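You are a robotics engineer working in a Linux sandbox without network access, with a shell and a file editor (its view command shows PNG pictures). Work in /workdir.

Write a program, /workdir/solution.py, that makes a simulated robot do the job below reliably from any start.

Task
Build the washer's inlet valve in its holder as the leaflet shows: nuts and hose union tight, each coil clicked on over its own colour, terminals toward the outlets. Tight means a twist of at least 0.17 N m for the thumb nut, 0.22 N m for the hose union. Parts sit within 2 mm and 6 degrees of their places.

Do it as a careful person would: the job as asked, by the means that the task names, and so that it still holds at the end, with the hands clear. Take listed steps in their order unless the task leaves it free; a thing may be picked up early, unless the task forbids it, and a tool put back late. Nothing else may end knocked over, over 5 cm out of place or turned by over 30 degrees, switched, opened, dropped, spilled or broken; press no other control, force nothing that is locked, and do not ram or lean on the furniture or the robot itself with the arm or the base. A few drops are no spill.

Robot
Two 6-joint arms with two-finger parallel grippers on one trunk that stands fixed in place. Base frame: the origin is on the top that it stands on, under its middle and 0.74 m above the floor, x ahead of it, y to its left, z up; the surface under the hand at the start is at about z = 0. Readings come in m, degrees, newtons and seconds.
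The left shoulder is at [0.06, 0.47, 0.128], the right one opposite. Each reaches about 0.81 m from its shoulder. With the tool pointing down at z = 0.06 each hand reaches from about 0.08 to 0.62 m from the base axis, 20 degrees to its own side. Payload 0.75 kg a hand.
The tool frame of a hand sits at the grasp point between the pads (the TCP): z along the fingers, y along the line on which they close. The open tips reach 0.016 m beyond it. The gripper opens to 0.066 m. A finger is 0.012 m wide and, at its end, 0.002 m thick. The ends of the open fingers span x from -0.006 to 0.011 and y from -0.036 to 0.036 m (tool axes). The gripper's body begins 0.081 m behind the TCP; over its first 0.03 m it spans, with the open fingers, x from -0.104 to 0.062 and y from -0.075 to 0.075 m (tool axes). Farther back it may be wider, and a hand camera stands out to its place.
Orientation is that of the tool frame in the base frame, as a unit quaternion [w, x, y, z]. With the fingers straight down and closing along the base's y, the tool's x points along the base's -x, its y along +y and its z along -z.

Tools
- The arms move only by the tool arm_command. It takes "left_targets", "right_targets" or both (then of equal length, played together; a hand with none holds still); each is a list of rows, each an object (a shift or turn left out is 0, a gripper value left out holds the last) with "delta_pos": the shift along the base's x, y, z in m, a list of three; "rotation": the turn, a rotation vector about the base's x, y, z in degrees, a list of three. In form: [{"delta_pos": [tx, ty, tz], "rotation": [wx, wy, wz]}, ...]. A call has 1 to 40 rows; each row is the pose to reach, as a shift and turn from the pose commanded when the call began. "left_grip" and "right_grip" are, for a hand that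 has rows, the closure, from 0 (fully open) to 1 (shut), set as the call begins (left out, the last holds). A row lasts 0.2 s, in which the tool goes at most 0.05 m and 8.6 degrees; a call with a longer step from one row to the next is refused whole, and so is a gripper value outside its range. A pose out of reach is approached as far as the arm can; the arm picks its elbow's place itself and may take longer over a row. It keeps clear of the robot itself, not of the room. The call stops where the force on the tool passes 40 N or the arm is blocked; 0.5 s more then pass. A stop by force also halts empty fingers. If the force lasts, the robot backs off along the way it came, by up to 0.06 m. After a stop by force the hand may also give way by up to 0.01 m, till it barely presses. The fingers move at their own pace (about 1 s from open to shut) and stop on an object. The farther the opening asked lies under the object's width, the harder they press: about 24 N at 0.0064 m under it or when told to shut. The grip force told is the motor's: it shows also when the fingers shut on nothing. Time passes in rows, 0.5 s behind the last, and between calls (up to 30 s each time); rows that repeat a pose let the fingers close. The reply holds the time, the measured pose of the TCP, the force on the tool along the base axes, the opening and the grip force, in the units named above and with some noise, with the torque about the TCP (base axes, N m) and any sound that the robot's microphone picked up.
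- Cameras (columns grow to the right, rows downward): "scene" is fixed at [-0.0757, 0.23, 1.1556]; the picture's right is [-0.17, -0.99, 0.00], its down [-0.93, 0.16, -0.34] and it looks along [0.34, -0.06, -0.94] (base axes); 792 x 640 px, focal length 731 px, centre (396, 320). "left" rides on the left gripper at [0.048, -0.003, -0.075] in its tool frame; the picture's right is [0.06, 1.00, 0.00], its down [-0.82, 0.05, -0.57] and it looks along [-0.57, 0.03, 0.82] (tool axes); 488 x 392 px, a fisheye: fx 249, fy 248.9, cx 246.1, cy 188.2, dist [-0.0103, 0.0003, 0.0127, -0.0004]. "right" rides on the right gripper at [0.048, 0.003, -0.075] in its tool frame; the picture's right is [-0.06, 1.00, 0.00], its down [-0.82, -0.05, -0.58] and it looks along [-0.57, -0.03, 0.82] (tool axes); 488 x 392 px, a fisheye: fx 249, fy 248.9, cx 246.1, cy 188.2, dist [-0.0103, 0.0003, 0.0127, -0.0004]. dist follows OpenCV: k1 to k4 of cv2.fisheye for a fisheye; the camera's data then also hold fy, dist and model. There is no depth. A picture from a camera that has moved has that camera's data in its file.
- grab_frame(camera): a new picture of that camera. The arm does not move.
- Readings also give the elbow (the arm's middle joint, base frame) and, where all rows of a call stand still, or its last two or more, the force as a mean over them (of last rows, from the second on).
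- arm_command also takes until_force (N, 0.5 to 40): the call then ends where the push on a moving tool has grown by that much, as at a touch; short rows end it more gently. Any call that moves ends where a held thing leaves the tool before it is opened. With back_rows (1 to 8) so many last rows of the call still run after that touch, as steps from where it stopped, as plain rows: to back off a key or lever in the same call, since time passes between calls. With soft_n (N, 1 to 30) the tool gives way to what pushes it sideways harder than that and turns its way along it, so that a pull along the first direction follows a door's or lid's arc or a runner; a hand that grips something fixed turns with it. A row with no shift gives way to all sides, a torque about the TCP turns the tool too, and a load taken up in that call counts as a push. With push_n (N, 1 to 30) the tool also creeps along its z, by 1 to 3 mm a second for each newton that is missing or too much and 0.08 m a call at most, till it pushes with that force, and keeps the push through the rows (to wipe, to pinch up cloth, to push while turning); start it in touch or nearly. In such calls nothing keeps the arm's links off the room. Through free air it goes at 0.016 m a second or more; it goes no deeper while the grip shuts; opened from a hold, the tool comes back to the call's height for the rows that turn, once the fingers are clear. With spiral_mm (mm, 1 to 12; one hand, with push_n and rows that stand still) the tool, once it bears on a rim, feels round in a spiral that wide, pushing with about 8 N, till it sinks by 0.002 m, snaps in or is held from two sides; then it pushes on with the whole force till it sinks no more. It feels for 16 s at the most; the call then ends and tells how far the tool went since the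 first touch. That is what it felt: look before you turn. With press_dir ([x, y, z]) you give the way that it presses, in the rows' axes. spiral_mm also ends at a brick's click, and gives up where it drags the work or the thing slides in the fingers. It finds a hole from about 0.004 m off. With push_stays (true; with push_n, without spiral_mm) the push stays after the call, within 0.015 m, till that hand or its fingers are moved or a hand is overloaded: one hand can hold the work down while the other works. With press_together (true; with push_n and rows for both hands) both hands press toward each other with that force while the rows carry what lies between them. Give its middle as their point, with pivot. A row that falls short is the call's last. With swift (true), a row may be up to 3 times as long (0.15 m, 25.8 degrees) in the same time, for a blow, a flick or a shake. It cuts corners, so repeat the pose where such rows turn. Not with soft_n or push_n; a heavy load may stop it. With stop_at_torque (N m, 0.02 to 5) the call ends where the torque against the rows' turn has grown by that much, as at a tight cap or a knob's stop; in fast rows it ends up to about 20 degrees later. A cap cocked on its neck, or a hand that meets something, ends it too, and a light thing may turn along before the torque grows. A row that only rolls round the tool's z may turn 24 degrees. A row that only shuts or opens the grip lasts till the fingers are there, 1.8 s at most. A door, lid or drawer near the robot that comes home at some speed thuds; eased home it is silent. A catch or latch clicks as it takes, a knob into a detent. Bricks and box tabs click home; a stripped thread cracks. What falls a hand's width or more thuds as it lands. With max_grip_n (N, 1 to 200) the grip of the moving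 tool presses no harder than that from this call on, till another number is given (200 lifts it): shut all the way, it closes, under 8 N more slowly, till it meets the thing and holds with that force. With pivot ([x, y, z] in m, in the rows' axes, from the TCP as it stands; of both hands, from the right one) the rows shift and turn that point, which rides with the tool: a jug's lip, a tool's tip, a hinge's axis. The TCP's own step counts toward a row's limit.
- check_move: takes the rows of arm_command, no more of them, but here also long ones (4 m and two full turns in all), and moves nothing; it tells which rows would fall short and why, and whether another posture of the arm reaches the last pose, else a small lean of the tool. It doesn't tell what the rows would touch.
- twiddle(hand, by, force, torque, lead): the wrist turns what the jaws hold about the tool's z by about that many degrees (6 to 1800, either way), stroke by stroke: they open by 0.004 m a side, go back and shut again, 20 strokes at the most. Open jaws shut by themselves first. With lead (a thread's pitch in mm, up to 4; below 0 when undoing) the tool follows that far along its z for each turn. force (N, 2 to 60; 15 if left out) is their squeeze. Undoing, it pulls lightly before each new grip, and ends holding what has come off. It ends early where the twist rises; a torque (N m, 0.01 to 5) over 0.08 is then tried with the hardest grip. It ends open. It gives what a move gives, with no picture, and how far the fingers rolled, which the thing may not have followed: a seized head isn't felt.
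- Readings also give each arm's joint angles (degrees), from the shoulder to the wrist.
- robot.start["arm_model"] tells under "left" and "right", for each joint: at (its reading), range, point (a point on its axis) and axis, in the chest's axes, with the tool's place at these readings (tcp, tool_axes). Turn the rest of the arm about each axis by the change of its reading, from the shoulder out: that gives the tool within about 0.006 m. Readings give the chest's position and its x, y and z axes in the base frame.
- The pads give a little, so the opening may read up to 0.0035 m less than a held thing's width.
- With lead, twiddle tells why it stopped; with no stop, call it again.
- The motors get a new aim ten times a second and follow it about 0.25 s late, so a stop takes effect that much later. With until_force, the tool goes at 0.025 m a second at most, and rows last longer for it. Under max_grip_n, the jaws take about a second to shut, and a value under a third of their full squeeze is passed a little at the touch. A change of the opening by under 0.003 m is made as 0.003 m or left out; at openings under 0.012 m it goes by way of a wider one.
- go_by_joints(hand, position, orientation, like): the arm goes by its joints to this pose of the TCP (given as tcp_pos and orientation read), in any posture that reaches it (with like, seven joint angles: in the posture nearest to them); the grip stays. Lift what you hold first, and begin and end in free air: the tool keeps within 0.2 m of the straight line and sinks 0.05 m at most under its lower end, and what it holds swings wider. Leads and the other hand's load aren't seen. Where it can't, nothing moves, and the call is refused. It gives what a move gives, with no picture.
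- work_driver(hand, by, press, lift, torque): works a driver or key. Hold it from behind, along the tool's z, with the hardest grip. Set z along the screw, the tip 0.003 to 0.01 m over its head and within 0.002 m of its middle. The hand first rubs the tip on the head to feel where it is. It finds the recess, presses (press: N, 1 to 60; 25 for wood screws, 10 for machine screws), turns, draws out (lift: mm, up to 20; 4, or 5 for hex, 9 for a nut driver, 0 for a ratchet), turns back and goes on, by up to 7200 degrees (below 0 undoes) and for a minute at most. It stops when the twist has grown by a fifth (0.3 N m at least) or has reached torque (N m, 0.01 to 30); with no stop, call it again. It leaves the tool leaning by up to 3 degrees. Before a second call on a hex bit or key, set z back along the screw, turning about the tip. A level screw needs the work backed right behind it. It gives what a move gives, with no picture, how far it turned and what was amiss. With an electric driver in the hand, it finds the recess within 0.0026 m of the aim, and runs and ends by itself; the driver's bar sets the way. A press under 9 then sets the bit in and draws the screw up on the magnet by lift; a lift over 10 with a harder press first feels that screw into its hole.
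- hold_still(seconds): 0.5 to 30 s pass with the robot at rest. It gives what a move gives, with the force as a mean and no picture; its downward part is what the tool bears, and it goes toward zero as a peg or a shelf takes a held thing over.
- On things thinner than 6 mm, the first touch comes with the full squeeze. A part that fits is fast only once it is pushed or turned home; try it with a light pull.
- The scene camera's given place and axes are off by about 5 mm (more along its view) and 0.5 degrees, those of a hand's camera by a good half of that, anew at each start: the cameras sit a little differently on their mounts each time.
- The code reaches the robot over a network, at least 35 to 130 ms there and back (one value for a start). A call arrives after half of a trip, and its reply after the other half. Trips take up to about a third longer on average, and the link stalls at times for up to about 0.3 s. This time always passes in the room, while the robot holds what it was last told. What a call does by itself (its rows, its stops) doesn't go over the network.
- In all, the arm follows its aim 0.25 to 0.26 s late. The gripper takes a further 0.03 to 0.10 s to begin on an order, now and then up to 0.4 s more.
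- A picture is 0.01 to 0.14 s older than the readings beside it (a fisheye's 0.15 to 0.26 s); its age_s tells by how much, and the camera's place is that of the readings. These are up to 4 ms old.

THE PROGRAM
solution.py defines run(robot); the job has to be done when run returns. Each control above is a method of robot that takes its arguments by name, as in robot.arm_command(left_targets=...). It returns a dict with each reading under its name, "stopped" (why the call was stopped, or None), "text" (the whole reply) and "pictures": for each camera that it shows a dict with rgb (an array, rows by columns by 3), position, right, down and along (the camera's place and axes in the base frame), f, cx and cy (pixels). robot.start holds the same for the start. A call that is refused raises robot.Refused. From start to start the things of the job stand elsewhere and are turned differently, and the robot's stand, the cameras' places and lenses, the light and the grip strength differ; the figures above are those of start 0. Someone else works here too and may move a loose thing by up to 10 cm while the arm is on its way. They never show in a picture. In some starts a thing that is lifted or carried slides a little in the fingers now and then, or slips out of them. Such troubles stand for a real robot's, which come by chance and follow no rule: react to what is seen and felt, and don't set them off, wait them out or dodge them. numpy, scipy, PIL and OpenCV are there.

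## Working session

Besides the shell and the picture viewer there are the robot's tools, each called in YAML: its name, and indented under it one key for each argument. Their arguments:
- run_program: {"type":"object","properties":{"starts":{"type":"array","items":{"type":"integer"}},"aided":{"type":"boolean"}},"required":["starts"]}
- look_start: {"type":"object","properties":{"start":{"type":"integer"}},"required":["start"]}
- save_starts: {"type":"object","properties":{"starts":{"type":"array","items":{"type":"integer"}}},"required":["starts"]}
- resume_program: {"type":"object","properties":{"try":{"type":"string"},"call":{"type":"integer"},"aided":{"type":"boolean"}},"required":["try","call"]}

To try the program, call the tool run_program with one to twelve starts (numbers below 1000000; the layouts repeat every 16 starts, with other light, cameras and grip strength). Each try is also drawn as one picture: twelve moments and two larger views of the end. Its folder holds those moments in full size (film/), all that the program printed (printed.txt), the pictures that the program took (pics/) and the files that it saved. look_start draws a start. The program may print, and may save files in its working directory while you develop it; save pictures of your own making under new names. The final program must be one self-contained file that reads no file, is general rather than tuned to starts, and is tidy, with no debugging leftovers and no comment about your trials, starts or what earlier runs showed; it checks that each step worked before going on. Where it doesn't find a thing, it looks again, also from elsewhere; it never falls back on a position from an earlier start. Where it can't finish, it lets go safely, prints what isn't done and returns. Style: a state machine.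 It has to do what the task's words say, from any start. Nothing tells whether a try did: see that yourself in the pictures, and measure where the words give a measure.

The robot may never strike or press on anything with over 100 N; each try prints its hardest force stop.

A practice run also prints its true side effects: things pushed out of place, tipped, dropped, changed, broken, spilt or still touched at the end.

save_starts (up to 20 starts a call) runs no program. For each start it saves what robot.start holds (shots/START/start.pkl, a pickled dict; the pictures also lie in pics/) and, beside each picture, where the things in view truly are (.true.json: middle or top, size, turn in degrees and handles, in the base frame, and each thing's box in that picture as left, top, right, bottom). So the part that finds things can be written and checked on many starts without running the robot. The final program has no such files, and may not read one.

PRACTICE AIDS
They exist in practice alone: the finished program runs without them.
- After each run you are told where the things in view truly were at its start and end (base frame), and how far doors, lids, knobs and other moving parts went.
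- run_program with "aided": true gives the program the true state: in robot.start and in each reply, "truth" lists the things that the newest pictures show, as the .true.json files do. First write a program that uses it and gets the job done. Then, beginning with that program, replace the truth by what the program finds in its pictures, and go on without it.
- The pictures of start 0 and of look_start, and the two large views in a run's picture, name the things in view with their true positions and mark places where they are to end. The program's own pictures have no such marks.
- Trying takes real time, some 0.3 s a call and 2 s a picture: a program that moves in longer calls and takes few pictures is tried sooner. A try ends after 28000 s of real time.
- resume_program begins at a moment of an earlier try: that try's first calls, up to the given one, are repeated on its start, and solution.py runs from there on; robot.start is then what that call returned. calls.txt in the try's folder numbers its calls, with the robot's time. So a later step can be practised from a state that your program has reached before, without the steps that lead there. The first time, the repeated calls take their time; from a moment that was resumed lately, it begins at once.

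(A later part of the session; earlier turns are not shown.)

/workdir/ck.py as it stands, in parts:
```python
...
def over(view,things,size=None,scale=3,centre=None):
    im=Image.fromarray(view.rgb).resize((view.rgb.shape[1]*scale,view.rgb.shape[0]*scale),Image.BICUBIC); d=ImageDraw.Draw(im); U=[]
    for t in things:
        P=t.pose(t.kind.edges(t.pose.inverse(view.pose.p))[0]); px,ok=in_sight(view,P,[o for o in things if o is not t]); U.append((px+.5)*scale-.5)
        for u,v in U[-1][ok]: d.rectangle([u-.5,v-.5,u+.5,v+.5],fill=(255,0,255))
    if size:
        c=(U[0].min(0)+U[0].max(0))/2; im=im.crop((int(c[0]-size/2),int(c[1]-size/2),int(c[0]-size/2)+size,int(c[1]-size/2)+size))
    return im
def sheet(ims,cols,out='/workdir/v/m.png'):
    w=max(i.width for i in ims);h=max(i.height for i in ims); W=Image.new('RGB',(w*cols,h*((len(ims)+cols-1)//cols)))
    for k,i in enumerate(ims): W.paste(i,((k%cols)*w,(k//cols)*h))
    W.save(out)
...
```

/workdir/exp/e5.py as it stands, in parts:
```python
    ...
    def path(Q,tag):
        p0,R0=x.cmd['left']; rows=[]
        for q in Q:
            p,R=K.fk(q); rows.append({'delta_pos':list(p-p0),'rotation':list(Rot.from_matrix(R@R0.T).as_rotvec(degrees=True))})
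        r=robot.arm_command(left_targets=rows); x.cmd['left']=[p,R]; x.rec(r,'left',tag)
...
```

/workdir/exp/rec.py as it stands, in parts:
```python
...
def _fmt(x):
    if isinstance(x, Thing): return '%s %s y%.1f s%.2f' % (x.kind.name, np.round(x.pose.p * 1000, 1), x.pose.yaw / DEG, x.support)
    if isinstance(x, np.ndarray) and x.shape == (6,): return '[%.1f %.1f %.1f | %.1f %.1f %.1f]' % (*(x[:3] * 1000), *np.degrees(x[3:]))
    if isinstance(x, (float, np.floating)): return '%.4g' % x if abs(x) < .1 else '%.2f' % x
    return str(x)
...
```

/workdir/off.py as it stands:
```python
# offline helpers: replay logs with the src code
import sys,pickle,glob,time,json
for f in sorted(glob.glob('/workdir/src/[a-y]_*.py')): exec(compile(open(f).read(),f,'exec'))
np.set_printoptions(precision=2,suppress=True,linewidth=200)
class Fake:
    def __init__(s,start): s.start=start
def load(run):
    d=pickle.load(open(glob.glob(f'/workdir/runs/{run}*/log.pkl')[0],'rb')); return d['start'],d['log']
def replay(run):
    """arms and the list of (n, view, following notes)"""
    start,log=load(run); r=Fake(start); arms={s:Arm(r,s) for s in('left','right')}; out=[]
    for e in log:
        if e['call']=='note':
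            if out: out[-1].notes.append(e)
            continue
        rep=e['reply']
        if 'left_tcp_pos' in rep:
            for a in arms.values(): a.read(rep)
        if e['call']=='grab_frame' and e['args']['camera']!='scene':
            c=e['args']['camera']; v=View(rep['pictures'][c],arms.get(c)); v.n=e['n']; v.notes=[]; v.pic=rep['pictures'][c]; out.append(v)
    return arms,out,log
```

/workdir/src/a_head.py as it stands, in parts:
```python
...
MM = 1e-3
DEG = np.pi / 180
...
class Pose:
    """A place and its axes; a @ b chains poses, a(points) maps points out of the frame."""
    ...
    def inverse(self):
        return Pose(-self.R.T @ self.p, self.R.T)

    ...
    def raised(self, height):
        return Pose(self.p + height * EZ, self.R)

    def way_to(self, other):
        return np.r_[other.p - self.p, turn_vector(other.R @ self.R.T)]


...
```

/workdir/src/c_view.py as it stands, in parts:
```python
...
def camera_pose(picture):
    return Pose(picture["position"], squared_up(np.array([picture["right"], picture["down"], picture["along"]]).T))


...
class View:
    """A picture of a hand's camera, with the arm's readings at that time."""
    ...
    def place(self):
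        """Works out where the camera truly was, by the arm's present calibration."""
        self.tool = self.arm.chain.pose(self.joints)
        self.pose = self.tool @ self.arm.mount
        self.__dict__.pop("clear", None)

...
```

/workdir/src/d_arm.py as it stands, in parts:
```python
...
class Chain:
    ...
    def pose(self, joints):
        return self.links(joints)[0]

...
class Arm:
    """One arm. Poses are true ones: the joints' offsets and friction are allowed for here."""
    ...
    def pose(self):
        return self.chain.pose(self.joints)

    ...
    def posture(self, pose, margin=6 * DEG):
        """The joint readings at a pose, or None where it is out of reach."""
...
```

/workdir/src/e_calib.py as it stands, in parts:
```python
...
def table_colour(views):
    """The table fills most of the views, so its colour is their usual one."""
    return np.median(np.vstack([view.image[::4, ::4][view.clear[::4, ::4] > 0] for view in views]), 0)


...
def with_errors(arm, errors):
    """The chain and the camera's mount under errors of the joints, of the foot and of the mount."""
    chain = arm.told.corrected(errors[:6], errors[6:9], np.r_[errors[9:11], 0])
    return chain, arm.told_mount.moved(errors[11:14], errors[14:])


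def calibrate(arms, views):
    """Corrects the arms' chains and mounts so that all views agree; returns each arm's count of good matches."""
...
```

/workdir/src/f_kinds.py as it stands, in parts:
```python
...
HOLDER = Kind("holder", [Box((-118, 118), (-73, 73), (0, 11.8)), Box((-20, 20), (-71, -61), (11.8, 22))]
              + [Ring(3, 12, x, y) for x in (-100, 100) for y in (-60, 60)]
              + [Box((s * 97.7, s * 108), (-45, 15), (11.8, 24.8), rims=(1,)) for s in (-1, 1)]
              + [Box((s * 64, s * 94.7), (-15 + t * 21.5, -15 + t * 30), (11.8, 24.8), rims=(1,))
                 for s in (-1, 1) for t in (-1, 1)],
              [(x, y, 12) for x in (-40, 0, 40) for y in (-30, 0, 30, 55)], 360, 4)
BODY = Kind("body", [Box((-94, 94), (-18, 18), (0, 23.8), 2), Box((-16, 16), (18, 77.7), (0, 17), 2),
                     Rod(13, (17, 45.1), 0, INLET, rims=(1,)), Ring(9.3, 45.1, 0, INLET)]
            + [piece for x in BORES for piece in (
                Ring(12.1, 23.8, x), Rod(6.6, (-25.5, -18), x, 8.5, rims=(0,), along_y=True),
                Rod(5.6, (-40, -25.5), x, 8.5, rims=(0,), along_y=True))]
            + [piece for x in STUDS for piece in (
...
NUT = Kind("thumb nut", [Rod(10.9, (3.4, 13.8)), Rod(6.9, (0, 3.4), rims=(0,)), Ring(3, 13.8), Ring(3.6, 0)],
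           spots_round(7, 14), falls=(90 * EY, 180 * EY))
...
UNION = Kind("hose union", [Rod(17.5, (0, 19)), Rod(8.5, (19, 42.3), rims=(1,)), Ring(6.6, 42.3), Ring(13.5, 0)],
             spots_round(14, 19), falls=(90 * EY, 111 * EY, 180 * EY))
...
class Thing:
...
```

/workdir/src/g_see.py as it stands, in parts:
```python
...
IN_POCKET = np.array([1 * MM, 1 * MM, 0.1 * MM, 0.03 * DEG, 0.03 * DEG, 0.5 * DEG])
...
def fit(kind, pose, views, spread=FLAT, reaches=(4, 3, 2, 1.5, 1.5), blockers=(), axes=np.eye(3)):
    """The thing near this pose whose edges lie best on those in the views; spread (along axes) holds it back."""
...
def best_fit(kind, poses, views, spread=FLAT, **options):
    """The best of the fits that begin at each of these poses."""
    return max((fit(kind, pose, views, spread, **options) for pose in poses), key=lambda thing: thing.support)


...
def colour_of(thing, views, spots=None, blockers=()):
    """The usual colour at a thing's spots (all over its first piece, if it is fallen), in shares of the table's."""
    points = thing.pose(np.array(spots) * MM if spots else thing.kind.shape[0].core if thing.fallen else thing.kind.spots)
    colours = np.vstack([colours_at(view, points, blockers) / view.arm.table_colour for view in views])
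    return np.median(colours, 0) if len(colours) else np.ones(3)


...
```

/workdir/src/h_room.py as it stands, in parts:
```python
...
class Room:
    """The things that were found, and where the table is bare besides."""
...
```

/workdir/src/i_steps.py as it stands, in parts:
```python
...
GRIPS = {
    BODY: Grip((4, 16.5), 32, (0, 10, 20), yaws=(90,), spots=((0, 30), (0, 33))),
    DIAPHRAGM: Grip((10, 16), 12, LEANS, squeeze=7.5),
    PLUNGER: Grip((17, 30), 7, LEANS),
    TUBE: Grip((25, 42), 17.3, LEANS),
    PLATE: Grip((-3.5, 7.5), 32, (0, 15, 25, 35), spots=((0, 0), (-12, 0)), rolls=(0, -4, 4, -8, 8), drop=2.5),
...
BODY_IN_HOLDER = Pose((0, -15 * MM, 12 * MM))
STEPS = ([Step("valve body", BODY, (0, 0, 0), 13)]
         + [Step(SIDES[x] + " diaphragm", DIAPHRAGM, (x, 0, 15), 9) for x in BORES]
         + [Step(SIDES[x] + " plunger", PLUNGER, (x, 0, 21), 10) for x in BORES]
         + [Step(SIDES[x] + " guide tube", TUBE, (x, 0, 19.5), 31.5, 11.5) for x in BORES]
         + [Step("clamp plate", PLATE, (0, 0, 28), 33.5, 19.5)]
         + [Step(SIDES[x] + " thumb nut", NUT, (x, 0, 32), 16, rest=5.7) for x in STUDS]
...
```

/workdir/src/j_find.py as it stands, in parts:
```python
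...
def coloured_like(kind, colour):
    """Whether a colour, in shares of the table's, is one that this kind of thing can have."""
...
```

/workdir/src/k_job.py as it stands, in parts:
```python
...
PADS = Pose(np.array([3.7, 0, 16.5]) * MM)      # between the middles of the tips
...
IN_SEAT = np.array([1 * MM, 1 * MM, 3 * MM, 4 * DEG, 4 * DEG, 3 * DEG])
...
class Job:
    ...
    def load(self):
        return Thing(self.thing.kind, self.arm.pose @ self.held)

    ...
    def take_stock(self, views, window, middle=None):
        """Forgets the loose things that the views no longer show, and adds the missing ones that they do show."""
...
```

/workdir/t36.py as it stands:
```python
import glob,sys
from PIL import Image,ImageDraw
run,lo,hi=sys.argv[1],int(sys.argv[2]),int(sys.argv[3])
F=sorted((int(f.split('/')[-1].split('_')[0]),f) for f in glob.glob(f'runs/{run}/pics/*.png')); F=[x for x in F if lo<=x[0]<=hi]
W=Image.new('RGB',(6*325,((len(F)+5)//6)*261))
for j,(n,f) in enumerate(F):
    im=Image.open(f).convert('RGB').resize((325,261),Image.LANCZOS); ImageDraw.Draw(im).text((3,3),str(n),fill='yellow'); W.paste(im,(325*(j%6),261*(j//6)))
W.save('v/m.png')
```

```bash
cd /workdir; cat > fv.py <<'EOF'
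# rebuild calibrated Views from a final-build run's pics:  A,V=final_views('046_start110')
from ck import *
import os
def final_views(run, opening=.066):
    s=int(run.split('start')[1]); start=pickle.load(open(f'/workdir/shots/{s}/start.pkl','rb')); r=Fake(start)
    A={k:Arm(r,k) for k in('left','right')}; V={}
    for f in sorted(glob.glob(f'/workdir/runs/{run}/pics/*.json'),key=lambda f:int(f.split('/')[-1].split('_')[0])):
        n,c=f.split('/')[-1][:-5].split('_'); n=int(n)
        if n==0 or c=='scene': continue
        p=json.load(open(f)); p['rgb']=np.array(Image.open(f[:-4]+'png').convert('RGB')); a=A[c]
        tool=camera_pose(p)@a.told_mount.inverse; j=a.posture(tool,-20*DEG)
        if j is None: print('no ik',n); continue
        a.joints,a.opening=j,opening; V[n]=View(p,a); V[n].n=n
    f=f'/workdir/v/fcal_{run}.pkl'; arms=[A['left'],A['right']]; first=list(V.values())
    k=[i for i,v in enumerate(first) if v.arm.side=='right'][0]; m=k
    while m<len(first) and first[m].arm.side=='right' and m-k<17: m+=1
    S=first[:m]
    if os.path.exists(f):
        for a,e in zip(arms,pickle.load(open(f,'rb'))): a.chain,a.mount=with_errors(a,e); a.table_colour=table_colour([v for v in S if v.arm is a])
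    else:
        print(calibrate(arms,S)); pickle.dump(calibrate.info[0],open(f,'wb'))
    for v in V.values(): v.place()
    return arms,V,S
def reopen(v,o): v.opening=o; v.place(); return v
def stock(arms,S):
    job=object.__new__(Job); job.arms=arms; job.room,job.built,job.todo,job.surveys=Room(),[],list(STEPS),1
    job.take_stock(S,Room.AREA); return job
EOF
cat > t40.py <<'EOF'
from fv import *
say=lambda *a:None
for run in ('046_start110','046_start112'):
    arms,V,S=final_views(run); print(len(S),S[-1].n); job=stock(arms,S)
    for t in job.room.things: print(_fmt(t),getattr(t,'colour',''))
    pickle.dump([(t.kind.name,t.pose.p,t.pose.R) for t in job.room.things],open(f'v/things_{run}.pkl','wb'))
EOF
time python3 t40.py
```

```text
[681, 1011]
35 133Traceback (most recent call last):
  File "/workdir/t40.py", line 4, in <module>
    arms,V,S=final_views(run); print(len(S),S[-1].n); job=stock(arms,S)
                                                          ~~~~~^^^^^^^^
  File "/workdir/fv.py", line 27, in stock
    job.take_stock(S,Room.AREA); return job
    ~~~~~~~~~~~~~~^^^^^^^^^^^^^
  File "/workdir/src/k_job.py", line 202, in take_stock
    if found: say("found", *found)  # DEV
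              ^^^
NameError: name 'say' is not defined

real	0m18.356s
user	0m18.586s
sys	0m0.714s
```

```bash
cd /workdir; sed -i 's/^import os$/import os, off\noff.say=lambda *a:None\nfrom ck import _fmt/' fv.py; sed -i 's/^from fv import \*/from fv import *\nfrom ck import _fmt/' t40.py; time python3 t40.py; python3 t36.py 046_start110 1040 1160; cp v/m.png v/m1.png
```

```text
35 133
holder [208.3  78.4  -0.5] y-90.1 s0.68 [2.2  1.46 0.82]
body [319.7 383.    0.2] y-88.9 s0.66 [2.06 1.56 1.16]
clamp plate [ 473.8 -142.2   14. ] y101.0 s0.56 [1.09 0.89 0.74]
stand [ 473.8 -142.2    0. ] y101.0 s1.00 
rack [ 109.9 -155.7    0.3] y88.0 s0.73 [2.49 1.74 1.02]
seal [ 107.5 -218.    22. ] y0.0 s0.68 [2.46 0.98 0.47]
coil [ 186.9 -163.7    0. ] y-108.6 s0.70 [0.75 1.48 0.54]
coil [215.9 -85.8   0. ] y-63.0 s0.68 [2.49 1.82 0.49]
coil [ 251.9 -276.6   -0.1] y-69.0 s0.65 [1.76 0.26 0.2 ]
hose union [ 342.1 -157.1   -0.1] y-0.0 s0.60 [1.03 0.84 0.7 ]
thumb nut [345.6 -75.4   0.2] y-0.0 s0.74 [2.35 1.54 0.57]
thumb nut [271.6 -84.    0.2] y0.0 s0.74 [1.4  0.81 0.22]
guide tube [213.1 295.4   0. ] y-0.0 s0.70 [2.4  1.85 1.52]
guide tube [210.  392.4  -0.1] y-0.0 s0.72 [2.14 1.66 1.38]
guide tube [295.3 234.4  -0.1] y-0.0 s0.67 [2.2  1.71 1.41]
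diaphragm [ 90.9 185.6  -0.1] y0.0 s0.66 [0.26 0.24 0.27]
diaphragm [118.8 247.2  -0.1] y0.0 s0.59 [0.23 0.24 0.32]
diaphragm [146.  338.3  -0.1] y0.0 s0.63 [0.2  0.23 0.27]
strainer [ 32.6 319.9  -0.1] y-0.0 s0.54 [0.55 0.67 1.07]
plunger [ 109.4 -171.     5.2] y88.0 s0.53 [2.48 1.82 1.38]
plunger [ 110.7 -131.1    5.3] y88.0 s0.48 [2.48 1.83 1.38]
plunger [112.1 -91.1   5.3] y88.0 s0.45 [2.48 1.83 1.38]
[1038, 863]
35 132
holder [306.8  79.8  -0.4] y-89.7 s0.75 [1.9  1.22 0.62]
body [416.8 371.9  -0.1] y-92.1 s0.74 [1.98 1.51 1.09]
clamp plate [495.7 -62.8  14.2] y80.6 s0.65 [0.97 0.81 0.68]
stand [495.7 -62.8   0.2] y80.6 s1.00 
rack [ 155.5 -145.2   -0.1] y57.1 s0.86 [2.46 1.62 0.9 ]
seal [ 121.4 -197.7   21.9] y-0.0 s0.76 [2.36 0.95 0.44]
coil [333.9 -78.5   0.1] y-94.0 s0.84 [2.32 1.63 0.49]
coil [ 353.9 -132.4   -0.1] y-60.1 s0.82 [1.2  1.49 0.72]
coil [ 270.4 -256.9   -0. ] y87.0 s0.65 [1.99 0.3  0.23]
hose union [ 361.2 -270.7   -0.3] y0.0 s0.68 [1.07 0.86 0.72]
thumb nut [416.6 -16.8   0.3] y0.0 s0.80 [1.1  0.63 0.15]
thumb nut [ 406.3 -142.1    0. ] y-0.0 s0.74 [1.33 0.73 0.17]
guide tube [328.9 425.9  -0.1] y-0.0 s0.74 [1.95 1.52 1.24]
guide tube [411.  188.8  -0.1] y-0.0 s0.72 [2.06 1.6  1.3 ]
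guide tube [328.5 275.7  -0.2] y0.0 s0.71 [1.93 1.51 1.23]
diaphragm [328.5 361.9  -0. ] y0.0 s0.86 [0.09 0.11 0.13]
diaphragm [228.6 391.3  -0. ] y0.0 s0.79 [0.12 0.13 0.17]
diaphragm [178.3 223.5   0. ] y0.0 s0.77 [0.11 0.14 0.14]
strainer [190.4 313.6   0.1] y-0.0 s0.62 [0.74 0.72 1.06]
plunger [190.7 -90.9   4.9] y57.1 s0.68 [1.99 1.54 1.23]
plunger [ 169.  -124.4    4.9] y57.1 s0.65 [2.27 1.73 1.37]
plunger [ 147.3 -157.8    4.9] y57.1 s0.64 [2.43 1.79 1.39]
real	1m36.033s
user	1m35.195s
sys	0m2.991s
```

View /workdir/v/m1.png

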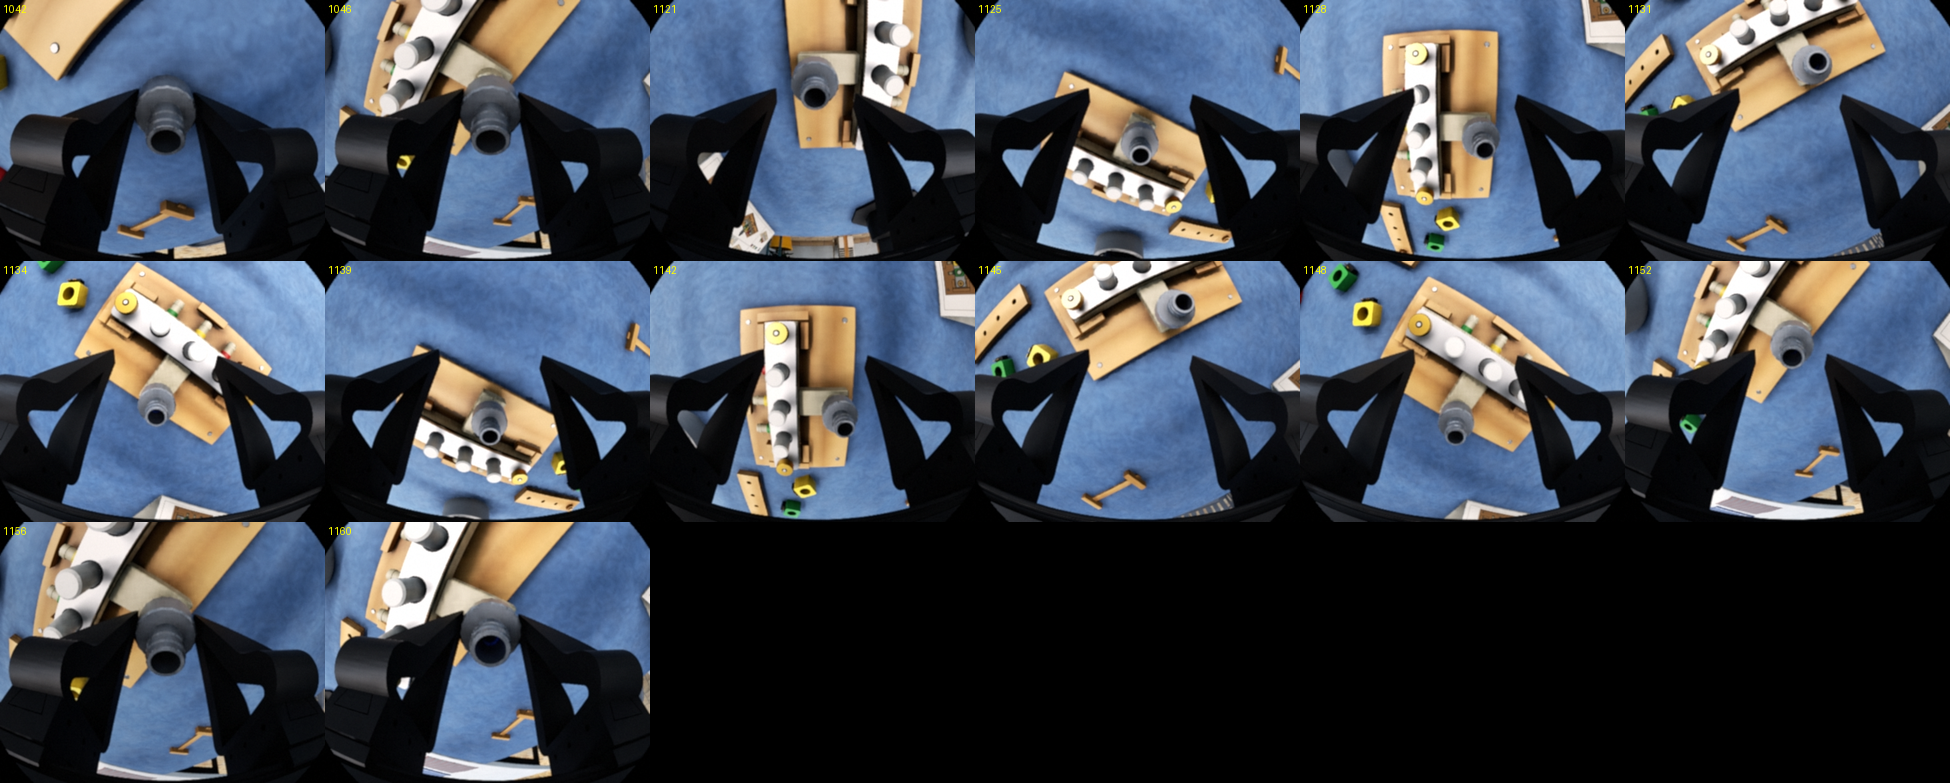

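```bash
cd /workdir; cat > t41.py <<'EOF'
from fv import *
from ck import _fmt
run='046_start110'
arms,V,S=final_views(run)
T=pickle.load(open(f'v/things_{run}.pkl','rb')); holder=Thing(HOLDER,Pose(*T[0][1:]))
body=Thing(BODY,holder.pose@BODY_IN_HOLDER)
views=[V[n] for n in (1125,1128,1131,1134)]; first=reopen(V[1121],.05)
b=fit(BODY,body.pose,views,blockers=[holder]); print(_fmt(b),_fmt(body))
things=[holder,b]+[Thing(s.kind,b.pose@s.seat) for s in STEPS[1:15]]
seat=b.pose@STEPS[15].seat; print(STEPS[15].name)
for vs in ([first],views,views+[first]):
    home=fit(UNION,seat,vs,IN_SEAT,(2.5,2,1.5,1.5),things)
    high=best_fit(UNION,[seat.raised(z*MM) for z in (4,8,12)],vs,IN_SEAT,blockers=things)
    for t in (home,high): print(_fmt(t),_fmt(seat.way_to(t.pose)),colour_of(t,vs),coloured_like(UNION,colour_of(t,vs)))
sheet([over(v,[home]+things,400,4) for v in [first]+views],5)
print(arms[0].table_colour)
EOF
python3 t41.py
```

```text
body [193.3  78.8  11.7] y-90.4 s0.33 body [193.4  78.4  11.6] y-90.1 s1.00
hose union
hose union [255.3  77.9  51. ] y-90.4 s0.56 [0.0 -0.4 1.7 | 0.0 -0.5 -0.0] [0.93 0.76 0.69] True
hose union [255.3  77.7  51.9] y-90.4 s0.39 [0.0 -0.6 2.6 | -2.4 0.2 0.0] [0.9  0.74 0.66] True
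hose union [255.3  78.5  50.3] y-90.4 s0.50 [-0.0 0.2 1.0 | -0.1 0.3 0.0] [1.06 0.86 0.76] True
hose union [255.2  78.6  50.9] y-90.4 s0.49 [-0.1 0.3 1.5 | -0.1 0.4 0.0] [1.06 0.86 0.76] True
hose union [255.3  78.3  50.1] y-90.4 s0.48 [-0.0 -0.0 0.8 | -0.3 0.1 0.0] [1.01 0.82 0.73] True
hose union [255.2  78.4  50.9] y-90.4 s0.46 [-0.1 0.1 1.5 | -0.3 0.3 0.0] [0.99 0.81 0.72] True
[105.8  133.37 160.13]
```

View /workdir/v/m.png

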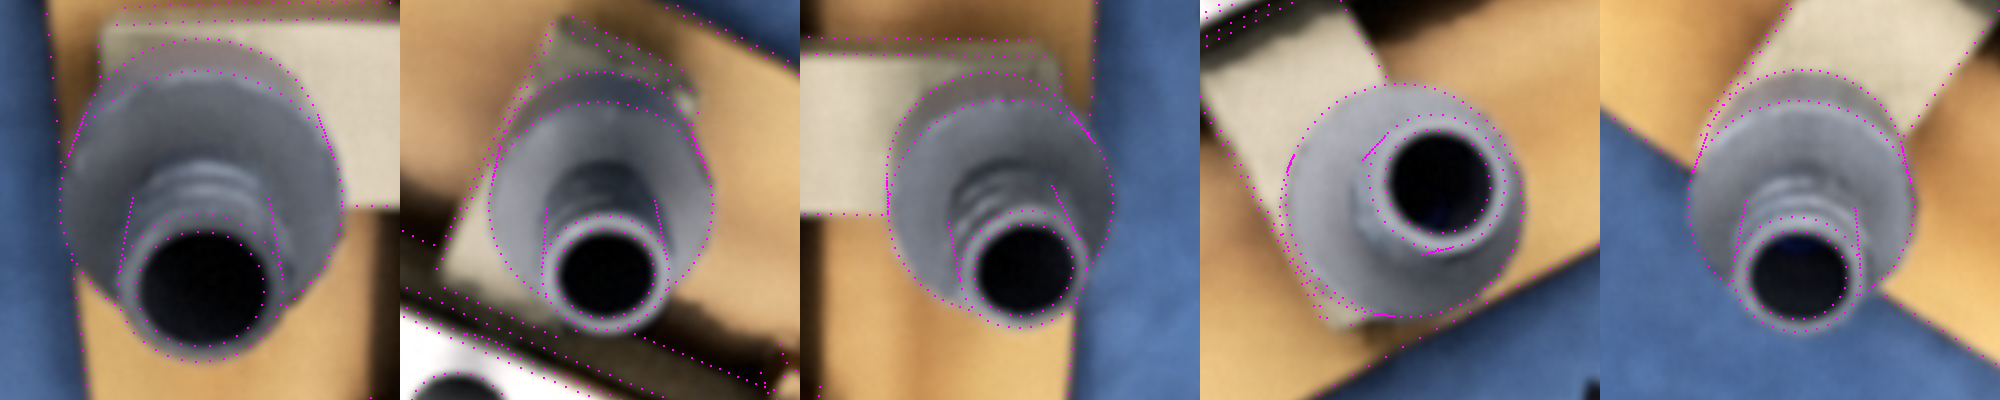

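```bash
cd /workdir; python3 t36.py 046_start110 134 520; cp v/m.png v/m1.png; python3 - <<'EOF'
from PIL import Image
im=Image.open('/workdir/v/m1.png'); print(im.size)
EOF
cat > t42.py <<'EOF'
from fv import *
run=sys.argv[1]
arms,V,S=final_views(run)
T=pickle.load(open(f'v/things_{run}.pkl','rb')); holder=Thing(HOLDER,Pose(*T[0][1:])); body=holder.pose@BODY_IN_HOLDER
for n,v in V.items():
    if n>S[-1].n:
        p=body.inverse((v.tool@PADS).p)*1000
        if abs(p[0])<100 and abs(p[1])<75: print(n,v.arm.side[0],p.round(0).tolist(),end='; ')
EOF
python3 t42.py 046_start110
```

```text
(1950, 2349)
147 l [1.0, 29.0, 28.0]; 164 l [1.0, 31.0, 71.0]; 168 l [-18.0, 47.0, 95.0]; 171 l [-46.0, -12.0, 95.0]; 174 l [31.0, 6.0, 97.0]; 178 l [16.0, -45.0, 94.0]; 190 l [-40.0, -0.0, 45.0]; 207 l [-40.0, 0.0, 70.0]; 219 l [0.0, 0.0, 46.0]; 234 l [-1.0, -1.0, 68.0]; 248 l [41.0, 0.0, 46.0]; 264 l [41.0, -0.0, 67.0]; 282 l [-40.0, 1.0, 60.0]; 294 l [-43.0, -1.0, 71.0]; 298 l [-38.0, -3.0, 71.0]; 321 l [2.0, -0.0, 61.0]; 332 l [-0.0, -1.0, 72.0]; 336 l [0.0, 3.0, 73.0]; 354 r [39.0, 2.0, 61.0]; 368 r [41.0, 3.0, 67.0]; 372 r [38.0, 5.0, 69.0]; 385 l [-38.0, 0.0, 90.0]; 412 l [-39.0, -0.0, 83.0]; 424 l [1.0, -2.0, 89.0]; 452 l [-2.0, -1.0, 82.0]; 464 l [42.0, -0.0, 90.0]; 495 l [38.0, 0.0, 82.0]; 508 r [2.0, 2.0, 65.0]; 534 r [-0.0, 3.0, 92.0]; 569 l [-83.0, -3.0, 63.0]; 654 l [-82.0, 1.0, 82.0]; 667 r [82.0, -0.0, 65.0]; 771 r [81.0, -1.0, 78.0]; 776 r [94.0, -53.0, 96.0]; 782 r [75.0, 8.0, 101.0]; 834 r [82.0, -2.0, 77.0]; 838 r [94.0, -53.0, 97.0]; 844 r [75.0, 7.0, 99.0]; 895 r [81.0, -0.0, 78.0]; 899 r [93.0, -53.0, 96.0]; 905 r [75.0, 7.0, 100.0]; 922 l [-0.0, 63.0, 77.0]; 944 l [1.0, 61.0, 84.0]; 985 l [-1.0, 63.0, 72.0]; 1001 l [1.0, 62.0, 81.0]; 1046 l [-4.0, 60.0, 61.0];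 1121 l [-0.0, 62.0, 79.0]; 1128 l [-43.0, 45.0, 96.0]; 1131 l [30.0, 74.0, 99.0]; 1134 l [22.0, 19.0, 96.0]; 1142 l [-61.0, 35.0, 98.0]; 1148 l [30.0, 1.0, 96.0]; 1152 l [-3.0, 58.0, 90.0]; 1156 l [-4.0, 59.0, 43.0]; 1160 l [2.0, 64.0, 70.0]; 1201 l [7.0, 63.0, 84.0]; 1208 l [-45.0, 44.0, 97.0]; 1211 l [30.0, 72.0, 98.0]; 1214 l [22.0, 18.0, 96.0]; 1223 l [-63.0, 35.0, 96.0]; 1229 l [29.0, -1.0, 96.0]; 1244 l [75.0, 17.0, 116.0]; 1247 l [9.0, 41.0, 95.0]; 1316 r [69.0, -48.0, 116.0]; 1369 r [65.0, 24.0, 116.0]; 1395 l [12.0, 67.0, 116.0]; 1401 l [-32.0, 49.0, 115.0]; 1404 l [-22.0, 39.0, 97.0]; 1410 l [49.0, -9.0, 93.0]; 1413 l [-83.0, -66.0, 117.0]; 1457 l [-56.0, 67.0, 115.0]; 1460 l [-42.0, 59.0, 98.0]; 1463 l [91.0, -13.0, 115.0]; 1466 l [31.0, 19.0, 93.0]; 1535 r [65.0, -13.0, 116.0]; 1586 r [70.0, -48.0, 117.0]; 1624 l [75.0, 16.0, 116.0]; 1627 l [10.0, 43.0, 94.0]; 1669 l [12.0, 65.0, 116.0]; 1675 l [-32.0, 49.0, 115.0]; 1678 l [-22.0, 39.0, 98.0]; 1684 l [48.0, -10.0, 94.0]; 1687 l [-83.0, -67.0, 116.0]; 1754 r [64.0, 24.0, 115.0]; 
```

```bash
cd /workdir; cat > t43.py <<'EOF'
from fv import *
from ck import _fmt
run='046_start110'
arms,V,S=final_views(run)
T=pickle.load(open(f'v/things_{run}.pkl','rb')); holder=Thing(HOLDER,Pose(*T[0][1:]))
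body=Thing(BODY,holder.pose@BODY_IN_HOLDER)
views=[V[n] for n in (168,171,174,178)]+[reopen(V[164],.05)]
body.pose=fit(BODY,body.pose,views,blockers=[holder]).pose; p0=body.pose; print(_fmt(body)); built=[]
for k,n in enumerate([190,219,248,282,321,354,385,424,464,508,569,667,922,985,1046]):
    st=STEPS[k+1]; v=reopen(V[n],GRIPS[st.kind].width); load=Thing(st.kind,(body.pose@st.seat).raised(st.entry+10*MM))
    seen=fit(BODY,body.pose,[v],IN_POCKET,(2,1.5,1.5),[load]+built)
    if seen.support>.25: body.pose=seen.pose
    print(n,v.arm.side,st.name,'%.2f'%seen.support,_fmt(p0.way_to(seen.pose)),_fmt(p0.way_to(body.pose)))
    built.append(Thing(st.kind,body.pose@st.seat))
    if st.kind is NUT and k==11:
        for ns in ([771],[776,779,782,785,771],[834],[838,841,844,847,834],[895],[899,902,905,908,895]):
            vs=[reopen(V[m],.05 if m in(771,834,895) else .066) for m in ns if m in V]; seat=built[-1].pose; bl=[holder,body]+built[:-1]
            home=fit(NUT,seat,vs,IN_SEAT,(2.5,2,1.5,1.5),bl); high=best_fit(NUT,[seat.raised(z*MM) for z in (4,8,12)],vs,IN_SEAT,blockers=bl)
            print('   ',ns,len(vs),*[ '%.2f %s'%(t.support,_fmt(seat.way_to(t.pose))) for t in (home,high)])
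seat=built[-1].pose; things=[holder,body]+built[:-1]
views=[V[n] for n in (1125,1128,1131,1134)]; first=reopen(V[1121],.05)
for vs in ([first],views+[first]):
    home=fit(UNION,seat,vs,IN_SEAT,(2.5,2,1.5,1.5),things)
    high=best_fit(UNION,[seat.raised(z*MM) for z in (4,8,12)],vs,IN_SEAT,blockers=things)
    for t in (home,high): print(_fmt(t),_fmt(seat.way_to(t.pose)),colour_of(t,vs),coloured_like(UNION,colour_of(t,vs)))
EOF
python3 t43.py
```

```text
body [193.8  78.1  11.9] y-90.1 s1.00
190 left left diaphragm 0.47 [0.1 -0.0 0.0 | 0.0 -0.0 0.1] [0.1 -0.0 0.0 | 0.0 -0.0 0.1]
219 left middle diaphragm 0.54 [0.4 -0.2 0.0 | -0.0 -0.0 0.0] [0.4 -0.2 0.0 | -0.0 -0.0 0.0]
248 left right diaphragm 0.58 [0.4 -0.3 0.0 | -0.0 -0.0 0.0] [0.4 -0.3 0.0 | -0.0 -0.0 0.0]
282 left left plunger 0.60 [0.4 -0.3 0.1 | -0.0 -0.0 0.2] [0.4 -0.3 0.1 | -0.0 -0.0 0.2]
321 left middle plunger 0.54 [0.2 0.3 0.1 | 0.0 -0.0 -0.0] [0.2 0.3 0.1 | 0.0 -0.0 -0.0]
354 right right plunger 0.51 [0.0 0.4 0.1 | 0.0 -0.0 -0.2] [0.0 0.4 0.1 | 0.0 -0.0 -0.2]
385 left left guide tube 0.56 [0.2 0.9 0.1 | -0.0 -0.0 -0.0] [0.2 0.9 0.1 | -0.0 -0.0 -0.0]
424 left middle guide tube 0.58 [0.3 0.1 0.2 | -0.0 -0.0 -0.0] [0.3 0.1 0.2 | -0.0 -0.0 -0.0]
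464 left right guide tube 0.68 [0.3 -0.0 0.1 | -0.0 -0.0 -0.0] [0.3 -0.0 0.1 | -0.0 -0.0 -0.0]
508 right clamp plate 0.58 [-0.1 0.2 0.1 | -0.0 -0.0 0.1] [-0.1 0.2 0.1 | -0.0 -0.0 0.1]
569 left left thumb nut 0.51 [0.2 0.2 0.1 | -0.0 0.0 0.2] [0.2 0.2 0.1 | -0.0 0.0 0.2]
667 right right thumb nut 0.44 [0.6 -0.1 0.1 | -0.0 0.0 -0.1] [0.6 -0.1 0.1 | -0.0 0.0 -0.1]
    [771] 1 0.36 [-0.3 -0.1 0.4 | -3.1 1.2 -0.0] 0.59 [-0.8 0.2 3.4 | -0.0 -0.1 -0.0]
    [776, 779, 782, 785, 771] 5 0.44 [-0.8 0.2 0.1 | -0.3 0.2 0.0] 0.53 [-1.0 0.2 2.8 | 0.2 -0.0 -0.0]
    [834] 1 0.41 [-0.9 0.2 -0.4 | 0.4 0.2 0.0] 0.55 [-0.7 0.4 3.0 | 0.1 0.2 0.0]
    [838, 841, 844, 847, 834] 5 0.44 [-0.9 0.4 0.5 | 1.2 1.2 0.0] 0.53 [-0.9 0.3 2.5 | -0.1 0.2 0.0]
    [895] 1 0.61 [-0.6 -0.2 -1.0 | -1.0 -1.8 -0.0] 0.59 [0.0 0.0 3.3 | -1.1 -0.0 0.0]
    [899, 902, 905, 908, 895] 5 0.60 [-0.2 0.3 0.7 | 0.0 -1.8 -0.0] 0.57 [-0.4 0.1 1.8 | -1.0 -0.2 -0.0]
922 left strainer 0.68 [0.2 0.1 0.1 | -0.0 -0.0 -0.1] [0.2 0.1 0.1 | -0.0 -0.0 -0.1]
985 left seal 0.63 [0.4 -0.1 0.1 | -0.0 -0.0 -0.1] [0.4 -0.1 0.1 | -0.0 -0.0 -0.1]
1046 left hose union 0.69 [0.2 -0.3 0.1 | -0.0 -0.0 -0.1] [0.2 -0.3 0.1 | -0.0 -0.0 -0.1]
hose union [255.4  78.   50.2] y-90.2 s0.32 [-0.6 0.6 0.6 | 1.8 1.1 0.0] [0.93 0.77 0.69] True
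hose union [255.5  77.6  52.9] y-90.1 s0.36 [-0.6 0.1 3.2 | 0.2 0.0 0.0] [0.93 0.76 0.69] True
hose union [255.5  78.2  49.2] y-90.1 s0.31 [-0.6 0.7 -0.5 | 1.0 0.9 0.0] [0.99 0.81 0.73] True
hose union [255.4  77.6  53.2] y-90.1 s0.31 [-0.6 0.1 3.5 | -0.4 0.7 0.0] [0.96 0.8  0.72] True
```

```bash
cd /workdir; cat >> t43.py <<'EOF'
nut=built[11]; bl=[holder,body]+built[:11]; ims=[]
for ns in ([776,779,782,785,771],[838,841,844,847,834],[899,902,905,908,895]):
    ims+=[over(V[m],[nut],360,5) for m in ns]
sheet(ims,5)
EOF
python3 t43.py >/dev/null; sed -n '600,830p' runs/046_start110/calls.txt | awk '{printf "%s:%s:%s ",$1,$2,substr($4,1,1)}'
```

```text
600:1061.4:h 601:1061.5:g 602:1068.4:a 603:1073.1:a 604:1074.2:h 605:1074.3:g 606:1076.3:a 607:1077.5:a 608:1078.9:a 609:1080.0:h 610:1080.1:g 611:1082.2:a 612:1085.8:a 613:1086.9:h 614:1087.0:g 615:1088.9:a 616:1090.2:a 617:1091.8:a 618:1093.6:a 619:1095.2:a 620:1096.8:a 621:1098.0:a 622:1099.3:a 623:1100.1:a 624:1100.2:c 625:1100.3:c 626:1102.7:a 627:1104.0:a 628:1105.2:a 629:1106.4:a 630:1107.2:a 631:1113.2:a 632:1114.5:a 633:1116.1:a 634:1119.8:a 635:1121.0:a 636:1122.2:a 637:1123.1:a 638:1129.1:a 639:1130.3:a 640:1131.5:a 641:1135.2:a 642:1136.4:a 643:1137.6:a 644:1138.8:a 645:1139.7:a 646:1148.1:a 647:1149.3:a 648:1150.3:a 649:1153.9:a 650:1155.2:a 651:1156.4:a 652:1157.2:a 653:1165.2:a 654:1166.4:a 655:1167.6:a 656:1171.5:a 657:1172.7:a 658:1173.9:a 659:1175.1:a 660:1175.9:a 661:1182.2:a 662:1183.4:a 663:1184.6:a 664:1188.2:a 665:1189.4:a 666:1190.7:a 667:1191.9:a 668:1193.1:a 669:1194.3:a 670:1195.1:a 671:1201.3:a 672:1202.5:a 673:1204.5:a 674:1208.1:a 675:1209.3:a 676:1210.6:a 677:1211.8:a 678:1213.0:a 679:1213.8:a 680:1219.9:a 681:1221.1:a 682:1222.8:a 683:1225.9:a 684:1227.1:a 685:1228.3:a 686:1229.5:a 687:1230.7:a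 688:1232.0:a 689:1233.2:a 690:1234.4:a 691:1235.8:a 692:1237.0:a 693:1238.6:a 694:1239.4:a 695:1240.6:a 696:1241.9:a 697:1244.2:a 698:1245.5:a 699:1246.7:a 700:1247.5:a 701:1248.7:a 702:1250.0:a 703:1252.1:a 704:1253.3:a 705:1255.0:a 706:1255.9:a 707:1257.2:a 708:1258.4:a 709:1259.8:a 710:1261.0:a 711:1262.6:a 712:1265.1:a 713:1266.7:a 714:1267.8:h 715:1267.9:g 716:1276.6:a 717:1278.2:a 718:1279.3:h 719:1279.5:g 720:1283.7:a 721:1284.8:h 722:1284.9:g 723:1289.0:a 724:1290.2:h 725:1290.3:g 726:1294.5:a 727:1295.6:h 728:1295.7:g 729:1302.2:a 730:1303.5:a 731:1305.7:a 732:1307.0:a 733:1308.0:a 734:1308.8:a 735:1308.9:c 736:1309.0:c 737:1311.2:a 738:1312.5:a 739:1313.7:a 740:1314.5:a 741:1315.5:a 742:1316.7:a 743:1318.3:a 744:1319.2:a 745:1320.4:a 746:1321.6:a 747:1322.8:a 748:1324.0:a 749:1325.2:a 750:1326.0:a 751:1327.2:a 752:1330.1:a 753:1331.3:a 754:1332.5:a 755:1333.4:a 756:1334.6:a 757:1335.8:a 758:1337.2:a 759:1339.6:a 760:1340.8:a 761:1342.5:a 762:1343.3:a 763:1344.5:a 764:1345.7:a 765:1346.9:a 766:1348.2:a 767:1349.4:a 768:1350.6:a 769:1351.8:a 770:1353.8:a 771:1355.1:a 772:1356.7:a 773:1359.1:a 774:1360.8:a 775:1361.9:h 776:1362.0:g 777:1370.7:a 778:1372.3:a 779:1373.4:h 780:1373.5:g 781:1377.8:a 782:1378.9:h 783:1379.0:g 784:1383.3:a 785:1384.4:h 786:1384.5:g 787:1388.7:a 788:1389.8:h 789:1389.9:g 790:1396.4:a 791:1397.6:a 792:1398.8:a 793:1400.1:a 794:1402.1:a 795:1403.3:a 796:1404.3:a 797:1405.1:a 798:1405.2:c 799:1405.3:c 800:1407.6:a 801:1408.8:a 802:1410.0:a 803:1410.8:a 804:1411.8:a 805:1413.0:a 806:1414.6:a 807:1415.5:a 808:1416.7:a 809:1417.9:a 810:1419.0:a 811:1420.2:a 812:1421.8:a 813:1422.7:a 814:1423.9:a 815:1425.1:a 816:1427.7:a 817:1428.9:a 818:1430.5:a 819:1431.3:a 820:1432.5:a 821:1433.8:a 822:1435.0:a 823:1437.2:a 824:1438.4:a 825:1440.1:a 826:1440.9:a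 827:1442.1:a 828:1443.3:a 829:1444.6:a 830:1446.4:a 
```

View /workdir/v/m.png

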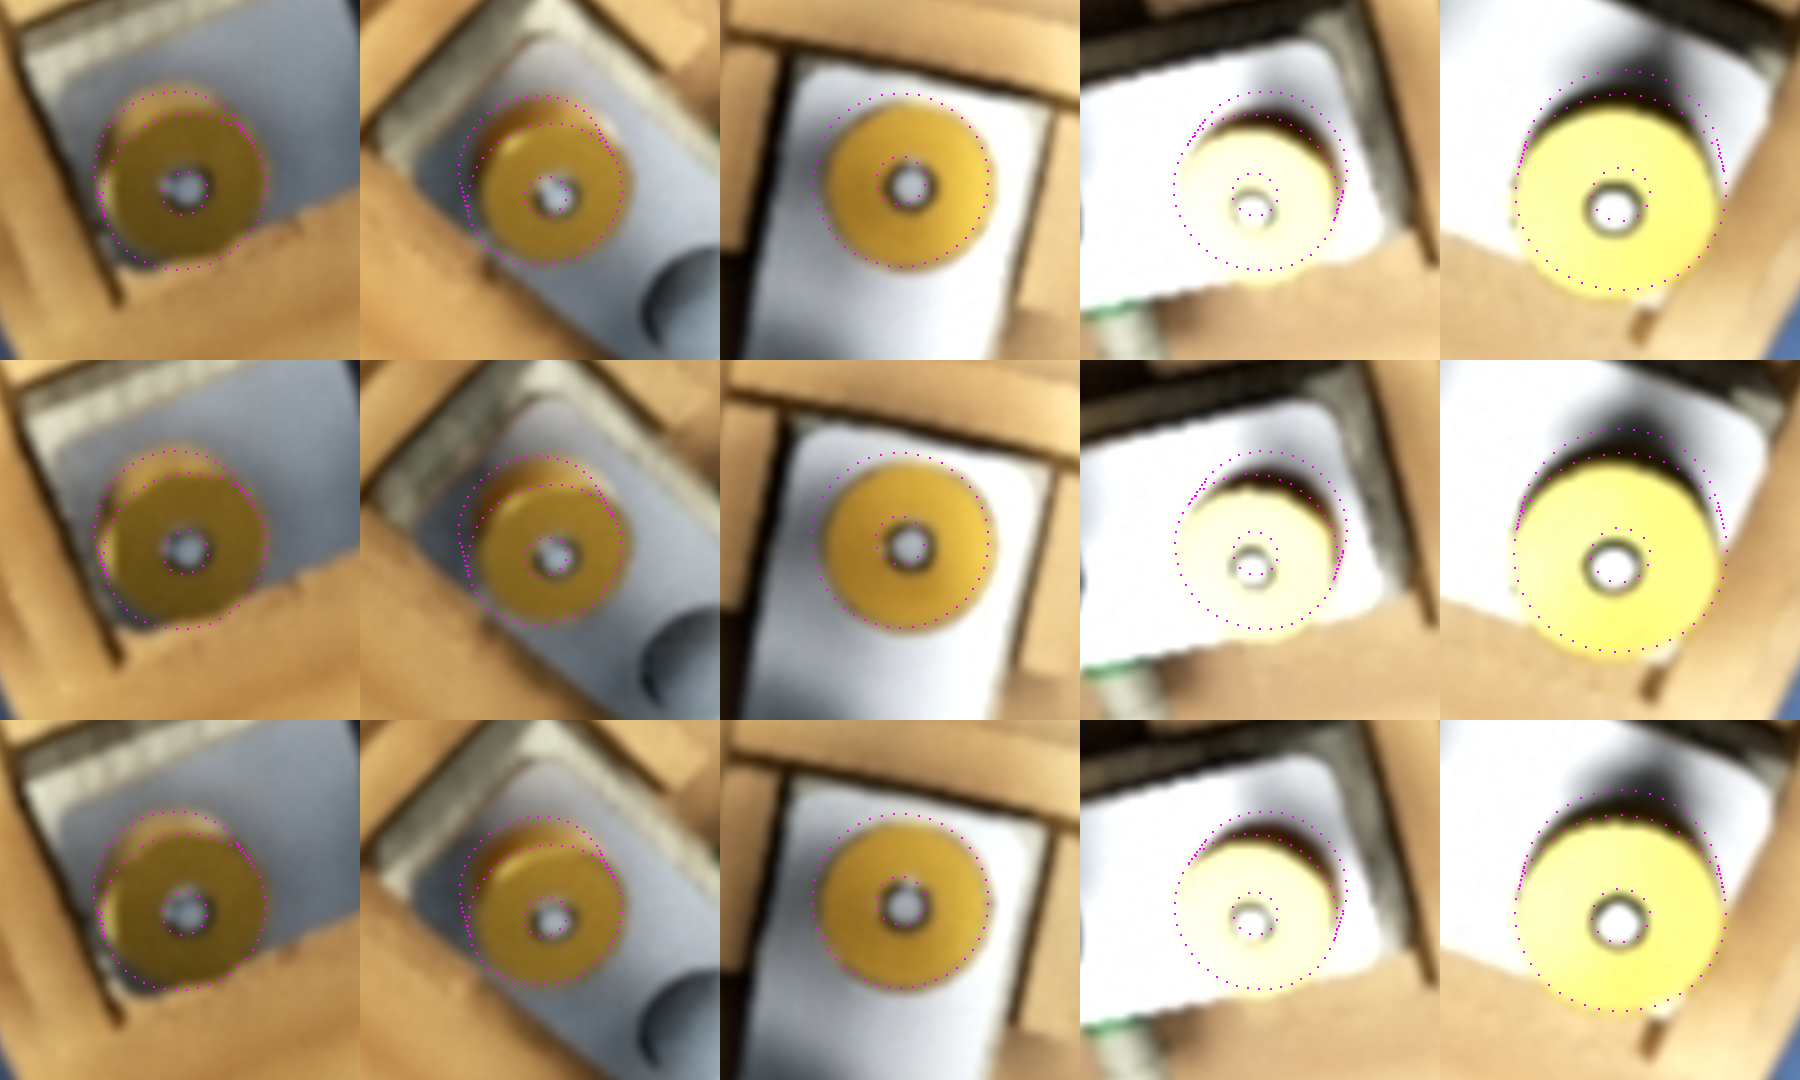

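```bash
cd /workdir; sed -n '405,476p' runs/046_start112/calls.txt | awk '{printf "%s:%s:%s ",$1,$2,substr($4,1,1)}'; echo; python3 t42.py 046_start112 | cut -c1-1400; python3 t36.py 046_start112 425 560
cat > exp/peek.py <<'EOF'
def run(robot):
    def show(tag, r):
        print(tag, r.get('time_s'), r.get('left_tcp_pos'), r.get('left_opening'), r.get('left_wrist_force'), r.get('heard'))
        for t in r.get('truth', []):
            if any(w in str(t.get('name')) for w in ('tube', 'plunger', 'diaphragm', 'body')): print('  ', {k: v for k, v in t.items() if k in ('name','centre','middle','turn','tilt','yaw','tilt_deg','yaw_deg')})
    print(robot.start['text'][-900:])
    show('start', robot.start)
    show('scene', robot.grab_frame(camera='scene'))
    show('left', robot.grab_frame(camera='left'))
    for k in range(3):
        print(robot.hold_still(seconds=15).get('heard'))
    show('scene', robot.grab_frame(camera='scene'))
    show('left', robot.grab_frame(camera='left'))
EOF
```

```text
405:674.6:a 406:675.6:h 407:675.7:g 408:677.6:a 409:683.1:a 410:684.1:h 411:684.1:g 412:686.0:a 413:687.1:a 414:688.3:a 415:689.5:a 416:690.6:a 417:691.8:a 418:693.3:a 419:695.1:a 420:697.0:a 421:698.5:a 422:700.1:a 423:701.6:a 424:702.8:a 425:703.9:a 426:705.1:a 427:706.3:a 428:707.4:a 429:709.0:a 430:710.5:a 431:712.3:a 432:713.9:a 433:715.4:a 434:717.0:a 435:718.1:a 436:719.3:a 437:721.5:a 438:723.0:a 439:724.1:h 440:724.1:g 441:730.7:a 442:731.7:h 443:731.8:g 444:733.6:a 445:734.8:a 446:735.8:h 447:735.9:g 448:737.8:a 449:744.0:a 450:745.1:h 451:745.1:g 452:747.0:a 453:748.1:a 454:749.7:a 455:751.5:a 456:753.2:a 457:754.8:a 458:755.9:a 459:757.1:a 460:758.2:a 461:759.8:a 462:761.4:a 463:763.1:a 464:764.7:a 465:766.2:a 466:767.8:a 467:768.9:a 468:770.1:a 469:772.3:a 470:773.8:a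 471:774.9:h 472:774.9:g 473:781.5:a 474:786.5:a 475:787.5:h 476:787.5:g 
146 l [1.0, 30.0, 27.0]; 171 l [2.0, 31.0, 71.0]; 175 l [-26.0, 42.0, 95.0]; 178 l [-43.0, -21.0, 96.0]; 181 l [31.0, 13.0, 96.0]; 185 l [24.0, -43.0, 93.0]; 198 l [-40.0, 1.0, 46.0]; 214 l [-38.0, 1.0, 66.0]; 226 l [1.0, -2.0, 47.0]; 241 l [-0.0, 1.0, 67.0]; 254 l [40.0, -1.0, 46.0]; 275 l [39.0, -2.0, 68.0]; 294 l [-38.0, 1.0, 60.0]; 307 l [-36.0, 2.0, 70.0]; 311 l [-36.0, 6.0, 72.0]; 330 l [0.0, 1.0, 61.0]; 343 l [-1.0, 0.0, 71.0]; 347 l [2.0, -2.0, 72.0]; 365 r [41.0, 1.0, 54.0]; 392 r [43.0, 1.0, 78.0]; 396 r [46.0, 3.0, 79.0]; 413 l [-39.0, -1.0, 88.0]; 440 l [-38.0, 2.0, 80.0]; 456 l [1.0, -1.0, 87.0]; 486 l [-2.0, -1.0, 82.0]; 497 l [41.0, 1.0, 90.0]; 519 l [36.0, -3.0, 80.0]; 534 r [-0.0, -1.0, 70.0]; 572 r [-4.0, 1.0, 85.0]; 624 l [-85.0, -1.0, 63.0]; 714 l [-82.0, 0.0, 80.0]; 729 r [83.0, -2.0, 66.0]; 826 r [79.0, 0.0, 76.0]; 857 l [-2.0, 61.0, 76.0]; 870 l [-1.0, 61.0, 83.0]; 908 l [-2.0, 62.0, 72.0]; 922 l [1.0, 62.0, 80.0]; 957 l [-5.0, 60.0, 64.0]; 1025 l [-0.0, 62.0, 78.0]; 1063 l [-1.0, -1.0, 93.0]; 1094 l [0.0, -1.0, 103.0]; 1131 l [-39.0, -1.0, 90.0]; 1161 l [-40.0, -1.0, 101.0]; 1173 r [39.0, -1.0, 86.0]; 1202 r [41.0, 2.0, 112.0]; 
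```

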